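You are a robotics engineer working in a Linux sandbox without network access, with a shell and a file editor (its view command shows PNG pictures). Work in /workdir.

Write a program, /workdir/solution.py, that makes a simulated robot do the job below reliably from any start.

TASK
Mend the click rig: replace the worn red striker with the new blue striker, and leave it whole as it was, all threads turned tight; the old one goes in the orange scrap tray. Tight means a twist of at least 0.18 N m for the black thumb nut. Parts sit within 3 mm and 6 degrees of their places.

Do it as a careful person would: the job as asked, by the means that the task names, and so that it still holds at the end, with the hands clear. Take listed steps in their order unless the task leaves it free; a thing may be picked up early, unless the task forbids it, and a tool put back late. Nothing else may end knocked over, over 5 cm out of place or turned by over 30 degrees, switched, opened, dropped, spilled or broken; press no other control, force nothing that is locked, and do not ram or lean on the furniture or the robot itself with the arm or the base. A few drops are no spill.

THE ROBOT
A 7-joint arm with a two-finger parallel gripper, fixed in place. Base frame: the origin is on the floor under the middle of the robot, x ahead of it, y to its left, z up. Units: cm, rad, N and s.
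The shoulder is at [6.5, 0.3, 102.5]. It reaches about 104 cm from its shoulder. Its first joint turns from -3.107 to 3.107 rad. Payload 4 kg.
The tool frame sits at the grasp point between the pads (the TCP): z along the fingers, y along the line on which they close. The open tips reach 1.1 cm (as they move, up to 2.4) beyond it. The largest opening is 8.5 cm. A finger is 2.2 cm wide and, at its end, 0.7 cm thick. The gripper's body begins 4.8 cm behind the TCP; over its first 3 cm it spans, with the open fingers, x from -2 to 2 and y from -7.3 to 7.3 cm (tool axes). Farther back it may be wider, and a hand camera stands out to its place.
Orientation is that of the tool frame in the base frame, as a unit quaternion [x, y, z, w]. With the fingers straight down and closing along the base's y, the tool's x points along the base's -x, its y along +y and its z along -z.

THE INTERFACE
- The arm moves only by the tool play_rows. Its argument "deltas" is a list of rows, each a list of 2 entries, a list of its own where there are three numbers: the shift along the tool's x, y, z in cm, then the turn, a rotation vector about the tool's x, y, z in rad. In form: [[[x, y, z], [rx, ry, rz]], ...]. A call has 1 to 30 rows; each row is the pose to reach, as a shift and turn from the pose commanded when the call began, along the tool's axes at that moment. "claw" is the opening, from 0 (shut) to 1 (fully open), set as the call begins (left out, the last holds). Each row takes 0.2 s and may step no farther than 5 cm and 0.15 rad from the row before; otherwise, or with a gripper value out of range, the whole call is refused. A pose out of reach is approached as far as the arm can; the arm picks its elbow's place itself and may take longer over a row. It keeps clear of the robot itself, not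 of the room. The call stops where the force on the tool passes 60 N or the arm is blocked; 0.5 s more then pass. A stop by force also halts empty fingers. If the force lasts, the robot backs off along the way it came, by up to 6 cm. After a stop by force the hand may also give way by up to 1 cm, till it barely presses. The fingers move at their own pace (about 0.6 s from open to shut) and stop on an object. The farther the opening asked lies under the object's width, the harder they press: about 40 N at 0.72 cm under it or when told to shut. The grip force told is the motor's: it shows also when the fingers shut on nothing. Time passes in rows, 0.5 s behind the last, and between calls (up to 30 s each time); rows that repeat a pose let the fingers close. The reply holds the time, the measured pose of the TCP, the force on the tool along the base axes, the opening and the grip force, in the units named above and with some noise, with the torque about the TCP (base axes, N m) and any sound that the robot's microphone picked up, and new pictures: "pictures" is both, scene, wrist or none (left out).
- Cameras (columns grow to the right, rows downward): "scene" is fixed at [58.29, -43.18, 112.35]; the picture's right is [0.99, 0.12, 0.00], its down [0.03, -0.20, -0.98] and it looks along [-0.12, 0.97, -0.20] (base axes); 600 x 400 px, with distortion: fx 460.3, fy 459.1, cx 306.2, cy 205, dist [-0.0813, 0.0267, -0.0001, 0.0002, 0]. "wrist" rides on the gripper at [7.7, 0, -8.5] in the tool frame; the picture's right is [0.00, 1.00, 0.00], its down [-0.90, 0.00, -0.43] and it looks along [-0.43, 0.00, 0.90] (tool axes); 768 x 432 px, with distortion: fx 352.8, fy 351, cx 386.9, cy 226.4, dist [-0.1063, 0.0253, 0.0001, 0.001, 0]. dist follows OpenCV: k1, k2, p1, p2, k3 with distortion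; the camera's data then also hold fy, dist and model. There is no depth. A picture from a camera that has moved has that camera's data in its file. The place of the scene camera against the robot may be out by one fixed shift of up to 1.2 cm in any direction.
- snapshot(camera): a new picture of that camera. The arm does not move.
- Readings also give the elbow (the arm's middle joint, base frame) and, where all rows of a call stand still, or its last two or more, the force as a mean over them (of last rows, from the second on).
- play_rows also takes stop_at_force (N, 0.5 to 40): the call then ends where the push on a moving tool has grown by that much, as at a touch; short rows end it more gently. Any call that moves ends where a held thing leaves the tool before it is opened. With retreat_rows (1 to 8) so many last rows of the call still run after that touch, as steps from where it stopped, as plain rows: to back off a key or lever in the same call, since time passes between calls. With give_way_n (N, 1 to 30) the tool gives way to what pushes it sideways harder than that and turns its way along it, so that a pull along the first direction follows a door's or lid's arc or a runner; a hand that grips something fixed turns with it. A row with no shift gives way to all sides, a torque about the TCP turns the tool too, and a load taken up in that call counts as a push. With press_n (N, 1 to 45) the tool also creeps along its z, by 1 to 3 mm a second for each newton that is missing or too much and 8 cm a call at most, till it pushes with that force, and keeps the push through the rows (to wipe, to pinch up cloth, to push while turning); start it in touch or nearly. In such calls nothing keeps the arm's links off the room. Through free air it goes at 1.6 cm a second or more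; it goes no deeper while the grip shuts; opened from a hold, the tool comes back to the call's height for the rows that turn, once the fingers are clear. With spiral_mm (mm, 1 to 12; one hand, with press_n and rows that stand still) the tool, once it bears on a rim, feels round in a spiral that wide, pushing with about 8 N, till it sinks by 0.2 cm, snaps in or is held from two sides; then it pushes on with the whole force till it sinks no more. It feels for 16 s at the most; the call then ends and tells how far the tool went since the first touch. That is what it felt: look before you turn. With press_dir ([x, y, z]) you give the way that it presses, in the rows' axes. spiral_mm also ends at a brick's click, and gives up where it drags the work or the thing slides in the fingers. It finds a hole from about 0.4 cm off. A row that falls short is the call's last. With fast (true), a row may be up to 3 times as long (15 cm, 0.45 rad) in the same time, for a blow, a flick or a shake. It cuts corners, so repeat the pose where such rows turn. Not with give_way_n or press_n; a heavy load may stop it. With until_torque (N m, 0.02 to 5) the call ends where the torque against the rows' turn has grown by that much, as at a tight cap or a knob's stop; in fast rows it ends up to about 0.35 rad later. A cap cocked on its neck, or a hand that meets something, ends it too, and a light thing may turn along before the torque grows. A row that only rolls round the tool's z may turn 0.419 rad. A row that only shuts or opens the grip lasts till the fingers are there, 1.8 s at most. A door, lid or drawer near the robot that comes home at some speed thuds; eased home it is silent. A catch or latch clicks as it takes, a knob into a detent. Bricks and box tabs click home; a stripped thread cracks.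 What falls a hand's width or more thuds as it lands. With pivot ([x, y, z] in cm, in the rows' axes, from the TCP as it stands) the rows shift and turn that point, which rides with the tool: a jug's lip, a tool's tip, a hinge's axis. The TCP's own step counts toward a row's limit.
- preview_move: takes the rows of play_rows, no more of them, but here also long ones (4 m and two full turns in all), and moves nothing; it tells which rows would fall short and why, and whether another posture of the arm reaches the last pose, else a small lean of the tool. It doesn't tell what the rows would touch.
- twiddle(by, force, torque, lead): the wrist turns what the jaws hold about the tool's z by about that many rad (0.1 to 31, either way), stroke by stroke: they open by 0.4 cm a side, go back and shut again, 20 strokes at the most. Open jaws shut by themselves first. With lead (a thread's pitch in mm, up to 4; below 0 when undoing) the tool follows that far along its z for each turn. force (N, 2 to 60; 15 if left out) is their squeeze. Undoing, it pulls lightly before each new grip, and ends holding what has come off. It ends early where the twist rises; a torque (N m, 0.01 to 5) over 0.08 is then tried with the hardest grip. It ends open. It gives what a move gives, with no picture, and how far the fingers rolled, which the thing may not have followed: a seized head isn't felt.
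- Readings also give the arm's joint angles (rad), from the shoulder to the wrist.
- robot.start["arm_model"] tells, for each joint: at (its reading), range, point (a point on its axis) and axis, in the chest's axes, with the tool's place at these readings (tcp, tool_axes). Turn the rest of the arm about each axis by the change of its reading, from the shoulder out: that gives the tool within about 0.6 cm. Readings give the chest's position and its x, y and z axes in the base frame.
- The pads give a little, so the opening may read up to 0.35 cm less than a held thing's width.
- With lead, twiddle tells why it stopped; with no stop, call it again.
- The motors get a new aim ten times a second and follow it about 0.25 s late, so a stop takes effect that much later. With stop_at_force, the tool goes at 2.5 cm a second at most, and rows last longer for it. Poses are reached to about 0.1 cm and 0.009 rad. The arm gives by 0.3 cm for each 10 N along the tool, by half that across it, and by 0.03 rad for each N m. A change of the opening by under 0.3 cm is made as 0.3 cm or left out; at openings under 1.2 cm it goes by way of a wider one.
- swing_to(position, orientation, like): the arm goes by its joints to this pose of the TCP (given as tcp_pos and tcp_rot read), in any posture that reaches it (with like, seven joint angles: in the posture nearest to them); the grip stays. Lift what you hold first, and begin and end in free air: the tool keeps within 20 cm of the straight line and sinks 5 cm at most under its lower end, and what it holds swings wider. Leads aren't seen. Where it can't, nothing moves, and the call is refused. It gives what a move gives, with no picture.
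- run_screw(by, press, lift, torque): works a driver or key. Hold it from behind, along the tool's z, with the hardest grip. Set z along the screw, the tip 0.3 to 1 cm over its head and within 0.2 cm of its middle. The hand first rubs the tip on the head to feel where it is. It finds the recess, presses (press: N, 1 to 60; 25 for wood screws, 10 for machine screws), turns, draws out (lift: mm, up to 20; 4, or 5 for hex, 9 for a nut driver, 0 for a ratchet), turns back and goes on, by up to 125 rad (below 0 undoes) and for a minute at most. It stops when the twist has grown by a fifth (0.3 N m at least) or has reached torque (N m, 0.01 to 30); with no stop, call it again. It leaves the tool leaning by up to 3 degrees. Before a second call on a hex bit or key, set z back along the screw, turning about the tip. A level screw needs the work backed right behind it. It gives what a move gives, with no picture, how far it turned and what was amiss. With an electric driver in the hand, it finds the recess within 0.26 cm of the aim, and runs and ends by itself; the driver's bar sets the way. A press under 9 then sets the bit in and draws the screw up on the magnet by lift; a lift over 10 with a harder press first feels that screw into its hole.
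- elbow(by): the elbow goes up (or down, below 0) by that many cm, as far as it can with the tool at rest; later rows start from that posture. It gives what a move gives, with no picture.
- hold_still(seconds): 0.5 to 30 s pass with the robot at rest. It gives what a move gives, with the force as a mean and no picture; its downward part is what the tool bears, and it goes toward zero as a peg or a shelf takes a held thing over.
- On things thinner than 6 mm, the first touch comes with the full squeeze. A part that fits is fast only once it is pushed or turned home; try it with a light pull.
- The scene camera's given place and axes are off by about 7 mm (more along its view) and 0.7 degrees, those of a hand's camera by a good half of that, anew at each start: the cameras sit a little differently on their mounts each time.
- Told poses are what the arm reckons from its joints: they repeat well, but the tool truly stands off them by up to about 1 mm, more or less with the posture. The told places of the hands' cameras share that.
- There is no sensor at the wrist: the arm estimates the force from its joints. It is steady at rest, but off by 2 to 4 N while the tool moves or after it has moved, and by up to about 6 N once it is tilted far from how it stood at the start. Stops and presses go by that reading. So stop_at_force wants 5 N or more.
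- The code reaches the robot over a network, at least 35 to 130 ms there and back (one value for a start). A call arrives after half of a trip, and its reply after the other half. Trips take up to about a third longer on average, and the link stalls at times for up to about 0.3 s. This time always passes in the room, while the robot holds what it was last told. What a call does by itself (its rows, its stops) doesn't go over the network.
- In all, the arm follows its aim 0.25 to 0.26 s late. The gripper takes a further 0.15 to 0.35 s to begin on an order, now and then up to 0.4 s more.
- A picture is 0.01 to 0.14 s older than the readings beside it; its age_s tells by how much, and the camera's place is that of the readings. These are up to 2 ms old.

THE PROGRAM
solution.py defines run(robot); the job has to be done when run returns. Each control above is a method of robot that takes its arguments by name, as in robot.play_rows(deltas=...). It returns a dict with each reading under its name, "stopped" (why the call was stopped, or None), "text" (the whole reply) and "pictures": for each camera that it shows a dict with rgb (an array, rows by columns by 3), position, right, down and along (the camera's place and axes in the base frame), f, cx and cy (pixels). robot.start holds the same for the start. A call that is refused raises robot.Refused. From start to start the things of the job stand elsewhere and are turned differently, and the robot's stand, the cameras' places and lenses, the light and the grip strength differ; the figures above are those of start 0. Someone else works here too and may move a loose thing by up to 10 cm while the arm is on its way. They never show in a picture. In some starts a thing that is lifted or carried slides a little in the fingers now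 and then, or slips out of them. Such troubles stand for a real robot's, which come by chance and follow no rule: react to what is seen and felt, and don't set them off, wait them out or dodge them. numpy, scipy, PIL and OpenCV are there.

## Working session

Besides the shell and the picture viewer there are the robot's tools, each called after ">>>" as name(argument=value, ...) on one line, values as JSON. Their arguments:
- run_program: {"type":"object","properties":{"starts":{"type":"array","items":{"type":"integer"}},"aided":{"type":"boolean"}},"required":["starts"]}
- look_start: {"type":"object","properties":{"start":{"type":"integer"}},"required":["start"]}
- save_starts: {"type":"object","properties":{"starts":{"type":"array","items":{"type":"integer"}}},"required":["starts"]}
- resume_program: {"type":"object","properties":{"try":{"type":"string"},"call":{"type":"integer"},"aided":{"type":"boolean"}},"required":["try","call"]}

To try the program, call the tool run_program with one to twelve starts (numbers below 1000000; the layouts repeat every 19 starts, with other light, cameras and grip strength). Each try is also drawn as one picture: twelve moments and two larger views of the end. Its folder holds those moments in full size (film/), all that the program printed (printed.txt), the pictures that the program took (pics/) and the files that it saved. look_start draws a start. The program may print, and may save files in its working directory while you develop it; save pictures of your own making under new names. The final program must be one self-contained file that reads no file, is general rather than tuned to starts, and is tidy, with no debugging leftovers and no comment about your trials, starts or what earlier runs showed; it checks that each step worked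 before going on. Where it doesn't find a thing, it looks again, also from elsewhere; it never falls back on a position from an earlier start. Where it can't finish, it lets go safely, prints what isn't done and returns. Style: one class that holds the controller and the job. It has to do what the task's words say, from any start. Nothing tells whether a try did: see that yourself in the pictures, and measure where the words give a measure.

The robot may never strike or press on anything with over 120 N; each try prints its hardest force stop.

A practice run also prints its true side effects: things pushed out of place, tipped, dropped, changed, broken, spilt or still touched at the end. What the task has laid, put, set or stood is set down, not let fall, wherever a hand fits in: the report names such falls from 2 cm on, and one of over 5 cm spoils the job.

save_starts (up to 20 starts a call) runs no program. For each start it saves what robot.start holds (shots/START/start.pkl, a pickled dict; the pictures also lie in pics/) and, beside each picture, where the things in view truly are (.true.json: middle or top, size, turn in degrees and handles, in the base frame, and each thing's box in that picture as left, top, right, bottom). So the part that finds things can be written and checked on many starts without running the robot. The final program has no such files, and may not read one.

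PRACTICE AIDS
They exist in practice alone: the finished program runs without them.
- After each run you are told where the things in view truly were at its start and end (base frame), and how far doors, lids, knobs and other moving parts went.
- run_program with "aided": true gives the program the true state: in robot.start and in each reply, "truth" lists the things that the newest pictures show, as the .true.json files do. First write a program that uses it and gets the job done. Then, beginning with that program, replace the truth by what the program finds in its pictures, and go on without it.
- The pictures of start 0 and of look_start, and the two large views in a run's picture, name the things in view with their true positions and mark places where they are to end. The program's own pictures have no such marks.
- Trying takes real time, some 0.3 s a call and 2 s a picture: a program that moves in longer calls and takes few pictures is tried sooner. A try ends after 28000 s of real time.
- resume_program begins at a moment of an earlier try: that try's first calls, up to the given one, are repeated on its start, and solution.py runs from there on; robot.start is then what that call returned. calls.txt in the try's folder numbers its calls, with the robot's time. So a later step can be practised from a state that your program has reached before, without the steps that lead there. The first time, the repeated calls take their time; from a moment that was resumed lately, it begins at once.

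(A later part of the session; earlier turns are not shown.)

```bash
cd /workdir && sed -n 1,480p src/b_job.py
```

```text
# ---------------------------------------------------------------- parts and room

def new_rest(kind, shape, at, freedom, low=0.15):
    """A way in which a part may come to rest, with what then shows of it, in a level frame under it: its stance.

    at: the part's frame in the stance. freedom: as for fit. low: the height of the finger tips that take it.
    """
    return SimpleNamespace(kind=kind, shape=placed(at, shape), at=at, freedom=freedom, low=low,
                           turns=(0, np.pi) if kind == 'lying' else (0,))


def lying(shape, radius, held_at):
    """A round part on its side, its top towards the stance's x."""
    return new_rest('lying', shape, frame((-held_at, 0, radius)) @ pitch(np.pi / 2), (1, 1, 0, 0, 0, 0.3))


def upturned(shape, height):
    return new_rest('upturned', shape, frame((0, 0, height)) @ pitch(np.pi), (1, 1, 0, 0, 0, 0))


def propped(shape):
    """A long part that rests partly on something else."""
    return new_rest('propped', shape, np.eye(4), (1, 1, 1, 0.2, 0.1, 0.15))


def resting(part, pose):
    """The way in which a part at this pose rests, and its stance."""
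    rest = min(part.rests, key=lambda rest: abs(rest.at[2, 2] - pose[2, 2]))
    return rest, max((pose @ spin(turn) @ inv(rest.at) for turn in rest.turns), key=lambda T: T[2, 2])


def new_part(name, shape, colour, width=0.0, opening=0.0, low=0.0, draw=0.0, squeeze=0.0, offset=0.0, fallen=()):
    """A loose thing, its frame in the middle of its foot.

    width, opening, squeeze: the jaws on it, around it and as asked (soft things are not gripped fully).
    low: the finger tips' height over its foot. draw: how deep it sits in or on its seat.
    offset: how far from its middle a long part is held, so that the camera sees one of its holes.
    fallen: the ways in which it may rest besides standing.
    Filled in later are pose (where it was last), home (its place in the rig), and where it may wait:
    in a socket, or else on the table near a spot. foot is its height over the table as it waits.
    """
    points = np.concatenate([solid for solid, _ in shape])
    hover = max(points[:, 2].max() - low + 2, 4.5 if offset else 3.5)
    standing = new_rest('standing', shape, np.eye(4), (1, 1, 0, 0, 0, 0.15 if points[:, 0].max() > 2 else 0), low)
    return SimpleNamespace(name=name, shape=shape, colour=colour, bounds=(points.min(0), points.max(0)),
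                           width=width, opening=opening, draw=draw, squeeze=squeeze, offset=offset, hover=hover,
                           long=offset > 0, rests=[standing, *fallen],
                           pose=None, home=None, socket=None, spot=None, foot=0.0)


def holds(part, rest):
    """(cost, yaw, tilt, offset) of the tool on a part.

    One that stands is taken from above. One that has fallen over is taken from far over, so that it
    can be turned up; where there is no room for that, it is taken from above and moved first.
    """
    if part.long:
        return [(0, yaw, 0, part.offset) for yaw in (0, np.pi)]
    if rest.kind == 'lying':
        return [(0, np.pi, CAMERA_UP, 0), (0, 0, CAMERA_DOWN, 0)] + [
            (20 + abs(tilt) + abs(offset) / 2, yaw, tilt, offset)
            for yaw, tilt, offset in product((0, np.pi), (0, 0.4, -0.4), (0, 0.6, -0.6))]
    if rest.kind == 'upturned':
        return [(0 if tilt else 20, yaw, tilt, 0) for yaw in YAWS for tilt in (CAMERA_UP, CAMERA_DOWN, 0)]
    return [(6 * tilt, yaw, tilt, 0) for yaw in YAWS for tilt in ((0,) if part.shape is NUT else (0, 0.25, 0.4))]


def hold_on(part, rest, yaw, tilt, offset):
    """The tool's frame in a part's stance, for jaws that close across its axis."""
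    height = rest.low + PAD * np.cos(tilt) + 1.1 * abs(np.sin(tilt))
    pads = spin(yaw) @ frame((offset, 0, height)) @ DOWN @ pitch(tilt)
    return pads @ frame((0, 0, PAD - finger_reach(part.width)))


def squared(grip):
    """A part's frame in the tool's, as the pads leave it: they centre it, but it may slide and pitch between them."""
    turned = np.pi if grip[1, 1] > 0 else 0
    place = grip[0, 3], np.clip(grip[1, 3], -0.08, 0.08), grip[2, 3]
    return frame(place) @ pitch(np.arctan2(-grip[0, 2], -grip[2, 2])) @ DOWN @ spin(turned)


def hand_balls(opening):
    """Fingers, links, palm, camera and wrist as balls (x, y, z, radius) in the tool's frame."""
    tip, half = finger_reach(opening), opening / 2
    balls = [(x, side * (half + 0.35 + 0.15 * back), tip - 0.35 - back, 0.35)
             for x in (-0.75, 0, 0.75) for side in (-1, 1) for back in (0, 0.7, 1.4, 2.1, 2.8)]
    balls += [(x, side * (half + y), z, 1.2) for x in (-0.7, 0.7) for side in (-1, 1)
              for y, z in ((1.3, -2.6), (1.8, -4.5), (2.6, -6.5))]
    balls += [(0, 0, -7, 2.3), (-4.3, 0, -8.7, 2.0), (8, 0, -9.2, 2.0), (5.5, 0, -10.5, 1.2)]
    return np.array(balls + [(0, 0, -z, 4.3 if z < 18 else 5.5) for z in (11.5, 15, 20, 25, 31)])


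def gap(points, pose, bounds):
    """Distances of points from a box, below zero inside it."""
    local = carry(inv(pose), points)
    out = np.maximum(bounds[0] - local, local - bounds[1])
    return np.linalg.norm(np.maximum(out, 0), axis=1) + np.minimum(out.max(1), 0)


def clear_heights(poses, balls, boxes):
    """The least height of each tool pose at which its balls pass all boxes 2 cm aside or 1 cm above."""
    points, radii = np.array([carry(pose, balls[:, :3]) for pose in poses]), balls[:, 3]
    flat, lifts = points.reshape(-1, 3).copy(), []
    for pose, bounds in boxes:
        levels = carry(pose, box(*np.transpose(bounds)))[:, 2]
        flat[:, 2] = levels.mean()
        near = gap(flat, pose, bounds).reshape(len(poses), -1) < radii + 2
        lifts.append(np.where(near, levels.max() + 1 + radii - points[..., 2], -np.inf).max(1))
    return np.array(poses)[:, 2, 3] + np.max(lifts, axis=0)


WORK_PLACE = np.array([(-45, -28, 0), (45, 20, 0)])
CLUTTER = np.array([(-90, -90, 0), (90, 90, 2.5)])
PLATE = np.array([(-12, -5.5, -1), (12, 13.5, 1)])
STAND = np.array([(-1.2, -1.2, -SPARE_Z), (1.2, 1.2, 2.2)])

# Boxes in the rig's frame that the hand keeps out of.
FIXTURES = [np.array(corners, float) for corners in (
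    [(-90, -90, -9), (90, 90, 0)],          # table
    [(-90, 17, 0), (90, 90, 27)],           # instruction card
    [(-90, -3, 0), (-50, 90, 27)],          # next work place
    PLATE,
    [(-3.5, -3, 0), (3.5, 10, 5)],          # mouse
    [(-10.2, -1.3, 0), (10.2, 1.3, 6.3)],   # guide
    *([(x - r, -r, 0), (x + r, r, top)]     # posts and their studs
      for x in (-STUD_X, STUD_X) for r, top in ((0.8, BLOCK_Z), (0.4, RIG_TOP))))]

UPPER_ARM, FOREARM, ARM_SPAN, WRIST_BACK, FULL_OPENING, PAD = 42.1, 31.4, 72.0, 31.0, 8.5, 0.7
THREAD_PITCH, NUT_TORQUE, NUT_ENTERED = 1.25, 0.4, 0.8

# The room that the robot's own head may take up on its mast, and a first joint's angle that keeps the arm off it.
OWN_HEAD, FRONT = np.array([(-19, 10, 147.5), (7, 30, 160)]), 0.55

# The two tilts of the tool, a quarter turn apart, at which the hand still clears the table.
CAMERA_UP, CAMERA_DOWN = 0.9, 0.9 - np.pi / 2

# From where the rig is first looked at: x, y, yaw and height of the tool in the rig's frame.
SURVEY = [(2, -12, 0, 36), (2, 0, 0, 29), (0, 1, np.pi / 2, 25), (-3, 0, np.pi, 25),
          (-7, 0, 0, 23), (11, 0, 0, 23), (3, 0, 0, 22.7)]

# Sideways shifts with which a part is offered to its seat: three spirals from the middle, each wider than the last.
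PROBES = [carry(spin(2.4 * k + count), (0.06 * np.sqrt(k), 0, 0)) for count in (7, 12, 20) for k in range(count)]

# Where else a held part is sought in the fingers: shifts along the tool's x and z, and a pitch.
SLIDES = [(0, 0.6, 0), (0, 0, 0.1), (0, 0, -0.1), (0.7, 0, 0), (-0.7, 0, 0), (0, 0, 0.3), (0, 0, -0.3)]


class RigMender:
    """Moves the arm and does the job. InterruptedError ends one attempt at a step; RuntimeError ends the job."""

    def __init__(self, robot):
        self.robot = robot
        self.arm = robot.start['arm_model']
        self.chest = np.eye(4)
        self.chest[:3, :3] = np.array(robot.start['chest axes'], float).T
        self.chest[:3, 3] = robot.start['chest position']
        self.shoulder = carry(self.chest, self.arm['point'][1])
        self.read(robot.start)
        self.aim = self.tool
        self.mount = np.eye(4)
        self.rig = self.held = self.grip = self.overview = None

        fallen = lying(KNOB + COLLAR[1:], 1.355, 1.3), upturned(COLLAR + KNOB, 1.58)
        self.nuts = [new_part(f'{side} thumb nut', NUT, 'black', 2.8, 4.4, 0.35, 1.6, fallen=fallen)
                     for side in ('left', 'right')]
        self.bar = new_part('clamp bar', BAR, 'yellow', 2.4, 4.0, 0.13, 2.2, offset=2.0, fallen=[propped(BAR)])
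        self.block = new_part('coil block', BLOCK, 'white', 3.2, 5.0, 0.7, 4.8, offset=2.0, fallen=[propped(BLOCK)])
        self.buffer, self.good_buffer = (
            new_part(name, BUFFER, 'orange', 1.6, 3.4, 0.25, 0.9, squeeze=0.8, fallen=[lying(BUFFER[1:], 0.79, 0.9)])
            for name in ('buffer', 'other buffer'))
        self.worn, self.spare, self.good = (
            new_part(f'{name} striker', striker_shape(colour), colour, 1.6, 3.4, 3.6, 2.2,
                     fallen=[lying(lying_striker_shape(colour), 0.77, 4.3)])
            for name, colour in (('worn', 'red'), ('new', 'blue'), ('other', 'blue')))
        self.tray = new_part('scrap tray', TRAY, 'orange')
        self.parts = self.nuts + [self.bar, self.block, self.buffer, self.good_buffer,
                                  self.worn, self.spare, self.good, self.tray]

    # ------------------------------------------------------------ the arm

    def read(self, reply):
        self.tool = frame(reply['tcp_pos'], Rotation.from_quat(reply['tcp_rot']).as_rotvec())
        self.width, self.joints = reply['width'], reply['joint angles']
        self.stopped = reply.get('stopped') or ''

    def follow_load(self):
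        """Keep the held part's pose up to date, and notice when it has gone."""
        part = self.held
        if part:
            part.pose = self.tool @ self.grip
            if 'left the tool' in self.stopped or self.width < part.width - 0.65:
                self.held = None
                raise InterruptedError(f'the {part.name} slipped out of the fingers')

    def held_upright(self):
        """Whether the held part's top is towards the palm."""
        return self.grip[2, 2] < -0.85

    def forward(self, joints):
        T = np.eye(4)
        T[:3, :3], T[:3, 3] = np.array(self.arm['tool_axes']).T, self.arm['tcp']
        for k in reversed(range(7)):
            turn = frame(self.arm['point'][k], np.array(self.arm['axis'][k]) * (joints[k] - self.arm['at'][k]))
            T = turn @ frame(-np.array(self.arm['point'][k])) @ T
        return self.chest @ T

    def wrist_from_shoulder(self, goal):
        return carry(goal, (0, 0, -WRIST_BACK)) - self.shoulder

    def posture(self, goal):
        """Joint angles for a tool pose, away from all limits, the elbow as upright as the robot's head allows."""
        wrist = self.wrist_from_shoulder(goal)
        if np.linalg.norm(wrist) > ARM_SPAN + 0.9:
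            return None
        bearing = np.arctan2(wrist[1], wrist[0])

        def misfit(joints, lean):
            T = self.forward(joints)
            return np.r_[T[:3, 3] - goal[:3, 3], 30 * rotvec(T @ inv(goal)), 3 * (joints[2] - lean)]

        for lean in (0, -0.3, -0.6, -0.9):
            guess = bearing + lean, 0.6, lean, 1.3, 0, 1.2, wrap(heading(goal) - bearing)
            solved = least_squares(misfit, guess, args=(lean,), method='lm')
            elbow = self.shoulder + carry(spin(solved.x[0]) @ pitch(solved.x[1]), [(0, 0, UPPER_ARM)])
            if gap(elbow, np.eye(4), OWN_HEAD)[0] > 5.4:
                break
        low, high = np.array(self.arm['range']).T
        fits = solved.cost < 0.01 and np.all((solved.x > low + 0.08) & (solved.x < high - 0.08)) and solved.x[5] > 0.3
        return solved.x if fits else None

    def within_reach(self, goal):
        """The pose, drawn level towards the shoulder as far as the arm needs."""
        wrist = self.wrist_from_shoulder(goal)
        room = np.sqrt(max(ARM_SPAN ** 2 - wrist[2] ** 2, 0)) / np.hypot(*wrist[:2])
        return moved(goal, np.r_[wrist[:2] * min(room - 1, 0), 0])

    def line(self, goal, step=3.0, rest=1, **options):
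        """Go straight to a pose; tell whether the tool got there unhindered."""
        while True:
            way = inv(self.aim) @ goal
            shift, turn = way[:3, 3], rotvec(way)
            count = int(np.ceil(max(np.linalg.norm(shift) / step, np.linalg.norm(turn) / 0.12, 1)))
            shares = [k / count for k in range(1, min(count, 30 - rest) + 1)]
            shares += [1.0] * rest if shares[-1] == 1 else []
            rows = [[(shift * share).tolist(), (turn * share).tolist()] for share in shares]
            self.read(self.robot.play_rows(deltas=rows, **options))
            share = shares[-1]
            if "row's line" in self.stopped:
                share = (inv(self.aim) @ self.tool)[:3, 3] @ shift / max(shift @ shift, 1e-9)
            self.aim = self.aim @ frame(shift * share, turn * share)
            if apart(self.aim, self.tool) > 0.6 or 'measured one' in self.stopped:
                self.aim = self.tool
            self.follow_load()
            if self.stopped or share == 1:
                return not self.stopped

    def must_go(self, goal, **options):
        if not self.line(goal, **options):
            raise InterruptedError(f'a move was cut short: {self.stopped}')

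    def swing_in(self, joints, goal):
        """Go by the joints to a pose in this posture; tell whether the arm had a way there."""
        try:
            self.read(self.robot.swing_to(position=goal[:3, 3].tolist(), like=joints.tolist(),
                                          orientation=Rotation.from_matrix(goal[:3, :3]).as_quat().tolist()))
        except self.robot.Refused:
            return False
        self.aim = self.tool if self.stopped else goal
        self.follow_load()
        return True

    def face_front(self, joints):
        """Take up this posture turned to the front, if its elbow is on the side of the robot's own head."""
        if joints is not None and joints[0] > FRONT and joints[1] > 0:
            joints = np.r_[FRONT, joints[1:]]
            self.swing_in(joints, self.forward(joints))

    def leave_own_head(self):
        """If the arm is on the side of the robot's own head, dip the forearm under it and turn to the front."""
        if self.joints[0] > FRONT and self.joints[1] > 0:
            dip = max(self.tool[2, 3] - self.shoulder[2], 0) / FOREARM
            joints = self.joints + dip * np.array([0, 0, 0, 1, 0, -1, 0])
            self.swing_in(joints, self.forward(joints))
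            self.face_front(joints)

    def swing(self, goal):
        """Go to a pose by the joints, elbow up; tell whether the arm had a way there."""
        joints = self.posture(goal)
        if joints is None or not self.swing_in(joints, goal):
            return False
        why = self.stopped
        if "robot's body" in why:
            self.leave_own_head()
        if why:
            raise InterruptedError(f'a swing was cut short: {why}')
        return True

    def over(self, goal):
        """The pose above this one at which hand and load pass over the rig."""
        hang = 3.5 if not self.held else max(3.5, np.linalg.norm(self.grip[:3, 3]))
        return self.within_reach(raised(goal, max(self.rig[2, 3] + RIG_TOP + hang + 3 - goal[2, 3], 0)))

    def cross_to(self, goal):
        """Rise and swing over a pose, if need be by way of an upright hand; tell whether the arm had a way."""
        above = self.over(self.aim)
        if above[2, 3] > self.aim[2, 3] + 0.3:
            self.must_go(above, rest=0)
        above = self.over(goal)
        detours = self.within_reach(frame(above[:3, 3], (0, 0, heading(above))) @ DOWN), self.lookout(0, -10, height=28)
        return self.swing(above) or any(self.swing(detour) and self.swing(above) for detour in detours)

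    def low_way(self, goal, lane):
        """Tool poses, a row apart, from over this pose to over another, as low as hand and load can pass.

        The way has one hump with sloping sides. Its middle half keeps in front of the lane, a y in the rig's frame.
        """
        shares, turn = np.linspace(0, 1, 41), rotvec(inv(self.aim) @ goal)

        def poses(track):
            return [moved(self.aim @ frame(turn=turn * share), place - self.aim[:3, 3]) for *place, share in track]

        track = np.c_[np.linspace(self.aim[:3, 3], goal[:3, 3], len(shares)), shares]
        behind = np.maximum(carry(inv(self.rig), track[:, :3])[:, 1] - lane, 0)
        track[:, :3] -= np.outer(behind * ramp(np.abs(shares - 0.5), 0.5, 0.25), self.rig[:3, 1])
        load = carry(self.grip, box(*np.linspace(*self.held.bounds, 5).T))
        balls = np.r_[hand_balls(self.width), np.c_[load, np.zeros(len(load))]]
        heights = clear_heights(poses(track), balls, self.obstacles(self.held) + [(self.rig, CLUTTER)])
        heights[[0, -1]] = np.maximum(heights[[0, -1]], track[[0, -1], 2])
        heights = np.minimum(np.maximum.accumulate(heights), np.maximum.accumulate(heights[::-1])[::-1])
        run = np.r_[0, np.cumsum(np.linalg.norm(np.diff(track[:, :2], axis=0), axis=1))]
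        track[:, 2] = (heights - 2.5 * np.abs(run[:, None] - run)).max(1)
        steps = np.diff(track, axis=0)
        rows = np.maximum(np.linalg.norm(steps[:, :3], axis=1) / 2, steps[:, 3] * np.linalg.norm(turn) / 0.12)
        rows = np.r_[0, np.cumsum(rows)]
        marks = np.linspace(0, rows[-1], int(rows[-1]) + 2)
        return poses(np.transpose([np.interp(marks, rows, column) for column in track.T]))

    def glide(self, goal):
        """Carry the held part low to a pose, straight or round the rig's front; tell whether the arm got there."""
        way = min((self.low_way(goal, lane) for lane in (np.inf, -7.5)),
                  key=lambda way: sum(pose[2, 3] - self.rig[2, 3] for pose in way))
        if apart(way[0], self.aim) > 0.3:
            self.must_go(way[0], step=2.0, rest=0)
        rows = [[(inv(self.aim) @ pose)[:3, 3].tolist(), rotvec(inv(self.aim) @ pose).tolist()] for pose in way[1:]]
        if len(rows) >= 30 or 'would fall short' in self.robot.preview_move(deltas=rows):
            return False
        self.read(self.robot.play_rows(deltas=rows + rows[-1:]))
        self.aim = self.tool if self.stopped else way[-1]
        self.follow_load()
        return not self.stopped and (apart(goal, self.aim) < 0.01 or self.line(goal, step=2.0))

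    def travel(self, goal):
        """Go to a pose: with a load by a low way if there is one, else up, across and down."""
        if self.held and (np.allclose(goal, self.aim, atol=0.01) or self.glide(goal)):
            return
        if not self.cross_to(goal):
            raise InterruptedError('the arm has no way to a pose')
        if apart(goal, self.aim) > 0.01:
            self.must_go(goal, step=2.0)
        else:
            self.read(self.robot.hold_still(seconds=0.5))

    def jaws(self, width):
        self.line(self.aim, rest=0, claw=width / FULL_OPENING)

    def feel(self, goal, force=6, step=0.2):
        """Creep towards a pose; tell whether something was touched on the way."""
        return not self.line(goal, step=step, rest=0, stop_at_force=force)

    def twiddle(self, angle, **options):
        """Turn a nut along its thread; give how far the fingers rolled.

        If earlier strokes have left the elbow swung far out, the open hand first comes down on the nut anew.
        """
        if abs(self.joints[2]) > 1.3 and self.width > 3.5:
            goal = frame(self.aim[:3, 3], (0, 0, heading(self.rig))) @ DOWN
            self.travel(raised(goal, 3))
            self.must_go(goal, step=0.4, stop_at_force=10)
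        reply = self.robot.twiddle(by=angle, lead=np.copysign(THREAD_PITCH, angle), force=30, **options)
        self.read(reply)
        self.aim = self.tool
        if self.width < 1:
            raise InterruptedError('the nut is not between the fingers')
        return reply['fingers rolled']

    # ------------------------------------------------------------ room for the hand

    def known(self, *but):
        """The things whose poses are known, but for these."""
        return [part for part in self.parts if part.pose is not None and not any(part is other for other in but)]

    def obstacles(self, *but):
        boxes = [(self.rig, bounds) for bounds in FIXTURES] + [(part.pose, part.bounds) for part in self.known(*but)]
        return boxes + ([] if self.spare.socket is None else [(self.spare.socket, STAND)])

    def ranked(self, options, opening, boxes, lift):
        """Of (cost, tool pose) options, those that the arm can reach and rise from, the roomiest first."""
        balls, free = hand_balls(opening), []
        for cost, goal in options:
            points = carry(goal, balls[:, :3])
            room = np.array([(gap(points, pose, bounds) - balls[:, 3]).min() for pose, bounds in boxes])
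            if room.min() > -0.15:
                free.append((cost + (np.maximum(1 - room, 0) ** 2).sum(), len(free), goal))
        for _, _, goal in sorted(free):
            if all(self.posture(pose) is not None for pose in (goal, raised(goal, lift), self.over(goal))):
                yield goal

    def twist(self, goal):
        """The cost of turning the camera away from along the rig, and of a long roll of the wrist with a load."""
        wrist = self.wrist_from_shoulder(goal)
        roll = abs(wrap(heading(goal) - np.arctan2(wrist[1], wrist[0])) - self.joints[6]) if self.held else 0
        return 0.15 * abs(wrap(heading(goal) - heading(self.rig))) + 0.2 * max(roll - 1, 0)

    def plan_grip(self, part, pose):
        """The tool's pose for taking a part that rests at this pose, or None."""
        rest, stance = resting(part, pose)
        goals = [(cost, stance @ hold_on(part, rest, *hold)) for cost, *hold in holds(part, rest)]
        options = [(cost + self.twist(goal), goal) for cost, goal in goals]
        return next(self.ranked(options, part.opening, self.obstacles(part), max(part.hover, part.draw + 1)), None)

    def plan_place(self, part, stance, rest):
        """The held part's pose as it rests at a stance, a round one turned so that the hand has room; or None.

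        Leaning fingers may touch down a little before the part. One that is not yet standing is
        laid so that a leaning hand can take it again.
        """
        early = 0.0 if self.held_upright() else 0.5
        goals = [raised(stance, early) @ spin(yaw) @ rest.at @ spin(turn) @ inv(self.grip)
                 for yaw in (YAWS[:1] if part.long else YAWS) for turn in rest.turns]
        options = [(self.twist(goal), goal) for goal in goals]
        for goal in self.ranked(options, part.opening, self.obstacles(part), part.draw + 1):
            pose = raised(goal, -early) @ self.grip
            if rest is part.rests[0]:
                return pose
            again = self.plan_grip(part, pose)
            if again is not None and again[2, 2] > -0.9:
                return pose
        return None

    def plan_scrap(self):
        """Tool poses that put the held striker's tip on the tray's floor while it leans far over or lies."""
        options, leans = [], (0.7, 0.9, 1.05) if self.held_upright() else (np.pi / 2,)
        for yaw, lean, turn in product(YAWS, leans, (0, np.pi)):
            pose = self.tray.pose @ spin(yaw) @ frame((3, 0, TRAY_FLOOR + 0.25)) @ pitch(-lean) @ spin(turn)
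            options.append((np.sin(yaw) ** 2 - 3 * lean, pose @ inv(self.grip)))
        return self.ranked(options, self.worn.opening, self.obstacles(self.worn, self.tray), 4)

    # ------------------------------------------------------------ seeing

    def look(self):
        view = make_view(self.robot.snapshot(camera='wrist')['pictures']['wrist'])
        view.eye = view.told @ self.mount
        view.hand = [carry(self.tool, solid) for solid in finger_solids(self.width)]
        return view

    def lookout(self, x, y, yaw=0.0, height=24.0):
        """A pose for looking down on the table, in the rig's frame."""
        return self.within_reach(self.rig @ frame((x, y, height), (0, 0, yaw)) @ DOWN)

    def blockers(self, part, pose, shape):
        """Solids that may stand between the camera and a part of this pose and shape."""
        top = max(carry(pose, solid)[:, 2].max() for solid, _ in shape) - self.rig[2, 3]
        studs = [carry(self.rig, drum(0.4 if top > BLOCK_Z else 0.8, (top, RIG_TOP), x)) for x in (-STUD_X, STUD_X)]
        solids = [carry(other.pose, solid) for other in self.known(part, self.tray)
                  for solid, colour in other.shape if colour != 'hole']
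        return (studs if top < RIG_TOP - 0.5 else []) + [
            solid for solid in solids if solid[:, 2].max() > self.rig[2, 3] + top - 0.3]

    def match(self, view, part, guess, shape, freedom, least=0.6):
        """The fit of a part's shape near a guess, if the picture bears it out."""
        found = fit([view], guess, shape, freedom, self.blockers(part, guess, shape), reaches=(12, 6, 3, 2.5))
        return found if found.match > least and found.count >= (40 if part.long else 10) else None

    def near_seat(self, part):
        if part.pose is None or part.home is None:
            return False
        x, y, z = (inv(part.home) @ part.pose)[:3, 3]
        return np.hypot(x, y) < 1.0 and z > -1
```

```bash
cd /workdir && sed -n 480,972p src/b_job.py
```

```text
        return np.hypot(x, y) < 1.0 and z > -1

    def on_seat(self, view, part, height=0.0):
        """The part's pose, if the picture shows it about this high over its seat; its very home, if it is there."""
        shape = KNOB if part.shape is NUT else part.shape
        found = self.match(view, part, raised(part.home, height), shape, (0.03, 0.03, 0.4, 0, 0, 0))
        return found and (part.home if apart(found.pose, part.home) < 0.22 else found.pose)

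    def levels(self, part):
        """What a part may rest on: (pose, bounds, height of its top)."""
        boxes = [(self.rig, WORK_PLACE)]
        if part.home is not None:
            boxes += [(self.rig, PLATE)] + [(other.pose, other.bounds) for other in self.known(part) if other.long]
        return [(pose, bounds, pose[2, 3] + bounds[1][2]) for pose, bounds in boxes]

    def marks(self, view, part, size, height):
        """Place and heading of each patch of a part's colour and size at this height, or of each pair of its holes."""
        if part.colour == 'white':
            return [span(pair)[:2] for pair in hole_pairs(view, height, 2 * STUD_X)]
        found = [span(on_level(view, patch, height)) for patch in colour_patches(view, part.colour)]
        return [(place, yaw) for place, yaw, length in found if 0.6 * size[0] < length < 1.5 * np.linalg.norm(size)]

    def guesses(self, view, part, rest):
        """Rough stances for a part that rests this way: where it was last, and where the picture has marks of it."""
        was, last = (None, self.rig) if part.pose is None else resting(part, part.pose)
        body = next(solid for solid, colour in rest.shape if colour == part.colour)
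        size = np.ptp(np.concatenate([solid for solid, _ in rest.shape]), axis=0)
        size[0], turn = np.ptp(body[:, 0]), heading(last)
        if rest.kind == 'propped' and was:
            yield last
        for pose, bounds, level in self.levels(part):
            level += {'standing': part.foot, 'propped': 0.5}.get(rest.kind, 0)
            stances = [frame((*last[:2, 3], level), (0, 0, turn))] if was is rest and not self.near_seat(part) else []
            for place, yaw in self.marks(view, part, size, level + body[:, 2].mean()):
                yaws = [turn + wrap(yaw - turn, np.pi) if size[0] > 1.2 * size[1] else turn]
                stances += [frame(place, (0, 0, yaw)) @ frame(-body.mean(0))
                            for yaw in (yaw + YAWS[::3] if rest.kind == 'lying' else yaws)]
            for stance in stances:
                local = (inv(pose) @ stance)[:2, 3]
                if np.all((local > bounds[0][:2]) & (local < bounds[1][:2])):
                    yield stance

    def is_other(self, part, pose):
        """Whether a look-alike of the part is known to be at this pose."""
        middle = frame(np.mean(part.bounds, axis=0))
        return any(other.colour == part.colour and apart(other.pose @ middle, pose @ middle) < 1.5
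                   for other in self.known(part, self.tray))

    def sight(self, view, part):
        """A part's pose in this picture: on its seat, as it was last, or however else it is best borne out."""
        for height in np.arange(0, part.draw + 0.1, 0.8) if self.near_seat(part) else ():
            pose = self.on_seat(view, part, height)
            if pose is not None:
                return pose
        was, last = (part.rests[0], self.rig) if part.pose is None else resting(part, part.pose)
        best, most = None, -np.inf
        for rest in sorted(part.rests, key=lambda rest: rest is not was):
            guesses = sorted(self.guesses(view, part, rest), key=lambda guess: round(apart(guess, last), 2))
            for k, guess in enumerate(guesses[:32 if rest.kind == 'lying' else 8]):
                expected, fallen = rest is was and k == 0, rest is not part.rests[0]
                least = (0.45 if expected else 0.7) if fallen else 0.6
                found = self.match(view, part, guess, rest.shape, rest.freedom, least)
                if not found or (fallen and found.count < 13):
                    continue
                pose = found.pose @ rest.at
                if self.is_other(part, pose):
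                    continue
                if expected and found.match > 0.85:
                    return pose
                score = (2 * found.count - found.sought) * (0.7 if fallen and not expected else 1)
                if score > most:
                    best, most = pose, score
        return best

    def find(self, part):
        """Look for a part from above where it was last, then from all round the rig."""
        places = [(x, y) for y in (-17, -6, 6) for x in (-24, -8, 8, 24)]
        if part.pose is not None:
            x, y, _ = (inv(self.rig) @ part.pose)[:3, 3]
            places = [(x + 2, y), (x + 9, y - 5)] + sorted(places, key=lambda p: np.hypot(p[0] - x, p[1] - y))
        for k, (x, y) in enumerate(places):
            if not self.cross_to(self.lookout(x, y, height=24 if k == 0 else 29)):
                continue
            if k > 0 and not self.held:
                self.jaws(FULL_OPENING)
            self.read(self.robot.hold_still(seconds=0.5))
            self.overview = self.look()
            pose = self.sight(self.overview, part)
            if pose is not None:
                part.pose = pose
                return
        raise RuntimeError(f'the {part.name} is nowhere to be seen')

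    def see_grip(self):
        """Measure how the held part lies in the fingers; False if the picture shows it nowhere near as thought."""
        part, view = self.held, self.look()
        pads = frame((0, 0, finger_reach(part.width) - PAD))
        squash = np.diag([1, min(self.width / part.width, 1) if part.squeeze else 1, 1, 1])
        start, shape = self.tool @ pads, placed(squash @ inv(pads) @ self.grip, part.shape)
        blockers = self.blockers(part, start, shape)

        def measure(guess, sink=0.3, tip=0.05):
            freedom = (0.3, 0.03, sink, 0, tip, 0.01 * part.long)
            return fit([view], guess, shape, freedom, blockers, reaches=(14, 7, 3, 2.5))

        found, slid = measure(start, 0, 0), measure(start)
        if found.sought < 12:
            return True
        corners = np.concatenate([solid for solid, _ in shape])
        differs = np.linalg.norm(carry(slid.pose, corners) - carry(found.pose, corners), axis=1).max() > 0.25
        if (differs and found.sought > 25) or found.match < min(slid.match - 0.15, 0.7):
            found = slid
        if found.match < 0.6:
            found = max((measure(start @ frame((x, 0, z)) @ pitch(tip)) for x, z, tip in SLIDES), key=lambda f: f.match)
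            if found.match < 0.7:
                return False
        self.grip = squared(inv(self.tool) @ found.pose @ inv(pads) @ self.grip)
        part.pose = self.tool @ self.grip
        return True

    def find_rig(self):
        """The rig's rough pose from the scene camera, or else from the hand's camera as the arm looks around."""
        found = spot_rig(make_view(self.robot.start['pictures']['scene']))
        for bearing in (0, 0.8, -0.8, 1.6, -1.6):
            if not found and self.swing(moved(spin(bearing) @ frame((45, 0, 10)) @ DOWN, self.shoulder)):
                scene = make_view(self.robot.snapshot(camera='scene')['pictures']['scene'])
                found = spot_rig(scene) or spot_rig(self.look())
        if not found:
            raise RuntimeError('the rig is nowhere to be seen')
        self.rig = found.pose

    def touch_bar(self):
        """How much higher the clamp bar's top is felt than it was seen."""
        self.jaws(0)
        top, heights = self.rig @ frame((0, 0, BAR_TOP + finger_reach(0))) @ DOWN, []
        self.must_go(raised(top, 3))
        for _ in range(4):
            if self.feel(raised(top, -3), 5):
                heights.append(self.tool[2, 3] - top[2, 3])
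            self.must_go(raised(self.aim, 0.8))
            if len(heights) > 1 and abs(heights[-1] - heights[-2]) < 0.06:
                return np.mean(heights[-2:])
        raise InterruptedError('the clamp bar cannot be felt')

    def survey(self):
        """Fix the rig's pose and the camera's seat on the hand, from all round and by a touch on the bar."""
        self.mount, views = np.eye(4), []
        self.leave_own_head()
        self.find_rig()
        self.face_front(self.posture(self.lookout(*SURVEY[0])))
        for place in SURVEY:
            if self.swing(self.lookout(*place)):
                self.read(self.robot.hold_still(seconds=0.5))
                views.append(self.look())
            if 0 < len(views) <= 2:
                found = fit(views[-1:], self.rig, RIG, (3, 3, 3, 0, 0, 0.1), reaches=(64, 32, 16, 8, 4))
                found = found if found.match > 0.62 else spot_rig(views[-1])
                if not found and len(views) == 2:
                    raise InterruptedError('the rig cannot be made out from close by')
                self.rig = found.pose if found else self.rig
        mount_freedom = (1, 1, 1, 0.02, 0.02, 0.02)
        found = fit(views, self.rig, RIG, (1, 1, 1, 0, 0, 0.05), (), mount_freedom, (48, 24, 12, 6, 3))
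        if len(views) < 5 or found.match < 0.7:
            raise InterruptedError('the pictures of the rig do not agree')
        self.rig = found.pose
        error = self.touch_bar()
        self.rig = raised(self.rig, error)
        self.mount = inv(views[0].told) @ raised(views[0].told @ found.mount, error)
        for view in views:
            view.eye = view.told @ self.mount
        found = fit(views, self.rig, RIG, (1, 1, 0, 0, 0, 0.05), (), mount_freedom, (6, 3, 2.5))
        self.rig, self.mount = found.pose, self.mount @ found.mount
        for view in views:
            view.eye = view.told @ self.mount
        self.take_stock(views)

    def take_stock(self, views):
        """Note the places of the upper parts, and find the tray and the spare striker."""
        for part, place, spot in ((self.nuts[0], (-STUD_X, 0, NUT_Z), (-24, -11.5)),
                                  (self.nuts[1], (STUD_X, 0, NUT_Z), (18, -11.5)),
                                  (self.bar, (0, 0, BAR_Z), (0, -18.5)), (self.block, (0, 0, BLOCK_Z), (0, -11.5))):
            part.pose = part.home = self.rig @ frame(place)
            part.spot = spot
        self.spare.foot = SPARE_Z
        for part in (self.tray, self.spare):
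            part.pose = next((pose for pose in (self.sight(view, part) for view in views) if pose is not None), None)
            self.find(part)
        self.spare.socket = self.spare.pose

    def tell_strikers(self):
        """See which of the two strikers is the red one."""
        for y in (-10, -16, -6):
            self.travel(self.lookout(2, y))
            view = self.look()
            red = likeness(view.rgb, 'red')
            bodies = [carry(self.rig, drum(0.6, (STRIKER_Z + 2.4, STRIKER_Z + 5), x)) for x in (-STRIKER_X, STRIKER_X)]
            left, right = (red[covered(view, [body], 0)].mean() for body in bodies)
            if abs(left - right) > 0.2:
                break
        else:
            raise RuntimeError('no red striker is to be seen in the rig')
        side = -STRIKER_X if left > right else STRIKER_X
        for part, x, z in ((self.worn, side, STRIKER_Z), (self.buffer, side, BUFFER_Z),
                           (self.good, -side, STRIKER_Z), (self.good_buffer, -side, BUFFER_Z)):
            part.pose = part.home = self.rig @ frame((x, 0, z))
        self.spare.home = self.worn.socket = self.worn.home
        self.buffer.spot = self.worn.spot = self.spare.spot = (-15, -11.5)

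    def confirm(self, part):
        """Make sure that a part just let go sits in its place, if need be by a second look from higher up."""
        if self.on_seat(self.look(), part) is not part.home:
            self.find(part)
            if part.pose is not part.home:
                raise InterruptedError(f'the {part.name} does not sit right')
        part.pose = part.home

    def in_tray(self):
        """Whether the red striker is seen to lie in the tray."""
        self.find(self.tray)
        view = self.look()
        for patch in colour_patches(view, 'red'):
            middle, _, length = span(on_level(view, patch, self.rig[2, 3] + TRAY_FLOOR + 0.8))
            if length > 2 and gap(middle[None], self.tray.pose, self.tray.bounds)[0] < -0.3:
                return True
        return False

    # ------------------------------------------------------------ handling

    def reach_for(self, part):
        """Bring the open jaws around a part, after a last look from close by."""
        self.jaws(part.opening)
        for _ in range(4):
            goal = self.plan_grip(part, part.pose)
            if goal is None:
                raise InterruptedError(f'there is no room to take the {part.name}')
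            self.travel(raised(goal, part.hover))
            pose = self.sight(self.look(), part)
            if pose is None:
                raise InterruptedError(f'the {part.name} is no longer where it was seen')
            shift, part.pose = pose @ inv(part.pose), pose
            if apart(shift @ goal, goal) < 0.6 and np.linalg.norm(rotvec(shift)) < 0.15:
                goal = shift @ goal
                self.must_go(raised(goal, part.hover - 0.8), step=0.4, rest=0)
                if not self.line(goal, step=0.4, rest=2, stop_at_force=10) and apart(self.tool, goal) > 0.3:
                    raise InterruptedError(f'the fingers met something beside the {part.name}')
                return
        raise InterruptedError(f'the {part.name} does not keep still')

    def unscrew(self, nut):
        """Turn the nut between the jaws until it is off its thread and held; one that sits high may just lift off."""
        if nut.pose[2, 3] - nut.home[2, 3] > NUT_ENTERED - 0.3:
            self.jaws(0)
            if not self.feel(raised(self.aim, 0.8), step=0.1):
                return
        options = {}
        for _ in range(7):
            self.twiddle(-31, **options)
            if 'come off' in self.stopped:
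                return
            options = {'torque': 1.0} if self.stopped else {}

    def pick(self, part):
        """Take a part that has just been found, a nut off its thread, and draw it clear."""
        self.reach_for(part)
        grip, seated = inv(self.tool) @ part.pose, self.near_seat(part)
        if part.foot and part.pose[2, 2] > 0.9 and not seated:
            part.socket, seated = part.pose, True
        if part.shape is NUT and seated:
            self.unscrew(part)
        else:
            self.jaws(part.squeeze)
        if not -0.6 < self.width - part.width < 0.3:
            raise InterruptedError(f'the fingers missed the {part.name}')
        self.held, self.grip = part, squared(grip)
        part.pose = self.tool @ self.grip
        if part.long and not seated and not self.see_grip():
            self.held = None
            raise InterruptedError(f'the {part.name} is not between the fingers as it should be')
        self.must_go(raised(self.aim, part.draw + 1 if seated else 1), step=0.3, rest=0, stop_at_force=20)

    def release(self):
        part, self.held = self.held, None
        self.jaws(part.opening)
        self.must_go(raised(self.aim, part.hover), step=0.8)

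    def spots(self, part):
        """Places on the table in front of the rig, clear of all that is known, the handiest first."""
        low, high = part.bounds
        plan = box(np.linspace(low[0], high[0], 9), (low[1], high[1]), [0.5])
        boxes = self.obstacles(part)[1:]
        for x, y in sorted(product(range(-24, 25, 3), (-11.5, -15, -18.5)),
                           key=lambda p: np.hypot(p[0] - part.spot[0], p[1] - part.spot[1])):
            pose = self.rig @ frame((x, y, 0))
            if min(gap(carry(pose, plan), *entry).min() for entry in boxes) > 3.5:
                yield pose

    def looks_bare(self, part, spot, pose):
        """Whether a spot is bare: seen from just above, or before a long part was taken, as that hides too much."""
        low, high = part.bounds
        patch = carry(spot, box(np.arange(low[0] - 1.5, high[0] + 1.5, 0.3),
                                np.arange(low[1] - 2, high[1] + 2, 0.3), [0]))
        if part.long:
            return is_bare(self.overview, patch, [])
        self.travel(raised(pose, 3.5) @ inv(self.grip))
        return is_bare(self.look(), patch, [carry(part.pose, solid) for solid, _ in part.shape])

    def free_place(self, part):
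        """A pose on the table for the held part, as upright as the grip allows, and seen to be bare if possible."""
        poses = []
        for rest in part.rests if part.socket is None else part.rests[1:]:
            for spot in self.spots(part):
                pose = self.plan_place(part, spot, rest)
                if pose is not None and len(poses) < 12:
                    poses.append(pose)
                    if self.looks_bare(part, spot, pose):
                        return pose
            if poses:
                return poses[0]
        raise InterruptedError(f'there is no free place for the {part.name}')

    def park(self, part):
        """Set the held part down in its socket, or on the table."""
        if part.socket is not None and self.plan_place(part, part.socket, part.rests[0]) is not None:
            self.seat(part, part.socket, part.draw)
        else:
            pose = self.free_place(part)
            self.travel(raised(pose, 3.5) @ inv(self.grip))
            self.see_grip()
            self.must_go(raised(pose, 1.5) @ inv(self.grip), step=0.4, rest=0, stop_at_force=10)
            if not self.feel(raised(pose, -1.5) @ inv(self.grip)):
                raise InterruptedError(f'the table is not felt under the {part.name}')
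            part.pose = pose
        self.release()

    def seat(self, part, place, depth):
        """Lower the held part into or onto its seat; where it meets a rim, lift it a little and try close by.

        The last rim of a long part is the step on the studs. A harder push is only given well below that.
        """
        pose = self.plan_place(part, place, part.rests[0])
        if pose is None:
            raise InterruptedError(f'there is no room to seat the {part.name}')
        rim = self.rig[2, 3] + BAR_TOP - pose[2, 3] if part.long else depth
        slack, start = min(0.45 * rim, 1.0), depth + 0.6

        def height():
            return part.pose[2, 3] - pose[2, 3]

        self.travel(raised(pose, depth + 2.5) @ inv(self.grip))
        for shift in PROBES:
            if not self.see_grip():
                raise InterruptedError(f'the {part.name} has shifted in the fingers')
            goal = moved(pose, shift) @ inv(self.grip)
            self.line(raised(goal, start), step=0.4, rest=2, stop_at_force=10)
            self.feel(raised(goal, -0.7), step=0.1)
            if 0.3 < height() < rim - 0.6:
                self.feel(raised(goal, -0.7), 12)
            if height() < slack and self.see_grip() and -0.45 < height() < slack:
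                return
            if height() < 0:
                break
            start = max(height(), rim) + 0.4
            self.must_go(raised(self.aim, start - height()), step=0.4, rest=0)
        raise InterruptedError(f'the {part.name} would not go on its seat')

    def regroup(self):
        """Get the hand empty and clear."""
        if self.held:
            try:
                self.line(raised(self.aim, 2), step=0.5, stop_at_force=20)
                self.park(self.held)
            except InterruptedError as trouble:
                print(f'while setting down: {trouble}')
        if not self.held:
            self.jaws(max(self.width, 3.4))
            self.line(raised(self.aim, 2), step=0.5, stop_at_force=20)

    def attempt(self, step, *arguments):
        """Do a step, starting it anew after a slip, a miss or a part that has been moved."""
        for _ in range(6):
            try:
                return step(*arguments)
            except InterruptedError as trouble:
                print(f'trying again: {trouble}')
                self.regroup()
        raise RuntimeError('the same step went wrong again and again')

    # ------------------------------------------------------------ the job

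    def take(self, part):
        if self.held is not part:
            self.find(part)
            self.pick(part)

    def fetch(self, part):
        """Take a part from above; one that has fallen over is first stood up, a quarter turn at a time."""
        for _ in range(6):
            self.take(part)
            if self.held_upright():
                return
            self.park(part)
        raise InterruptedError(f'the {part.name} cannot be stood up')

    def take_off(self, part):
        self.take(part)
        self.park(part)

    def put_on(self, part):
        self.fetch(part)
        self.seat(part, part.home, part.draw)
        self.release()
        self.confirm(part)

    def screw_on(self, nut):
        """Start a nut on its stud and turn it until the twist holds, with the fingers no longer rolling."""
        self.fetch(nut)
        self.seat(nut, raised(nut.home, NUT_ENTERED), nut.draw - NUT_ENTERED)
        self.held = None
        for _ in range(7):
            if self.twiddle(31, torque=NUT_TORQUE) < 0.3 and 'torque asked' in self.stopped:
                break
        else:
            raise InterruptedError(f'the {nut.name} does not tighten')
        self.must_go(raised(self.aim, 3.5), step=0.8)
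        self.confirm(nut)

    def lay_in_tray(self):
        """Lower the held striker until it touches the tray's floor; tell whether the tray was still there."""
        self.see_grip()
        goal = next((goal for goal in self.plan_scrap() if self.glide(raised(goal, 4)) or self.cross_to(goal)), None)
        if goal is None:
            raise InterruptedError('there is no room to reach into the tray')
        self.must_go(raised(goal, 4), step=2.0)
        found = self.match(self.look(), self.tray, self.tray.pose, TRAY, self.tray.rests[0].freedom)
        if not found or apart(found.pose, self.tray.pose) > 0.8:
            self.find(self.tray)
            return False
        self.must_go(raised(goal, 1.5), step=0.4, rest=0, stop_at_force=10)
        self.feel(raised(goal, -0.3), 5)
        return True

    def scrap(self, striker):
        """Lay the striker in the tray, unless it has come to lie there at an earlier attempt."""
        if self.held or not self.in_tray():
            self.take(striker)
            if not any(self.lay_in_tray() for _ in range(4)):
                raise InterruptedError('the tray does not keep still')
            self.release()
            if not self.in_tray():
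                raise InterruptedError('the worn striker is not in the tray')
        striker.pose = None

    def steps(self):
        """The job, step by step: (words, method, arguments)."""
        upper = self.nuts + [self.bar, self.block]
        return ([('find the rig, the tray and the new striker', self.survey, ())]
                + [(f'take off the {part.name}', self.take_off, (part,)) for part in upper]
                + [('tell the worn striker from the good one', self.tell_strikers, ()),
                   ('take off the buffer', self.take_off, (self.buffer,)),
                   ('lay the worn striker in the tray', self.scrap, (self.worn,))]
                + [(f'put on the {part.name}', self.put_on, (part,))
                   for part in (self.spare, self.buffer, self.block, self.bar)]
                + [(f'tighten the {nut.name}', self.screw_on, (nut,)) for nut in self.nuts])

    def withdraw(self):
        """End with the hand empty and well above the rig; a part that cannot be parked is set down by feel."""
        try:
            if self.held:
                self.regroup()
            if self.held:
                self.cross_to(self.lookout(*self.held.spot))
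                self.feel(raised(self.aim, self.rig[2, 3] - self.aim[2, 3]), 8, step=0.5)
                self.release()
            if self.rig is not None:
                self.cross_to(self.lookout(0, -10, height=28))
        except (InterruptedError, RuntimeError) as trouble:
            print(f'could not withdraw: {trouble}')

    def mend(self):
        left = self.steps()
        try:
            while left:
                self.attempt(left[0][1], *left[0][2])
                left.pop(0)
        except (RuntimeError, self.robot.Refused) as trouble:
            print(f'stopped: {trouble}. Not done: ' + '; '.join(words for words, _, _ in left))
        self.withdraw()
        if not left:
            print('the rig is mended and the worn striker lies in the tray')


def run(robot):
    RigMender(robot).mend()
```

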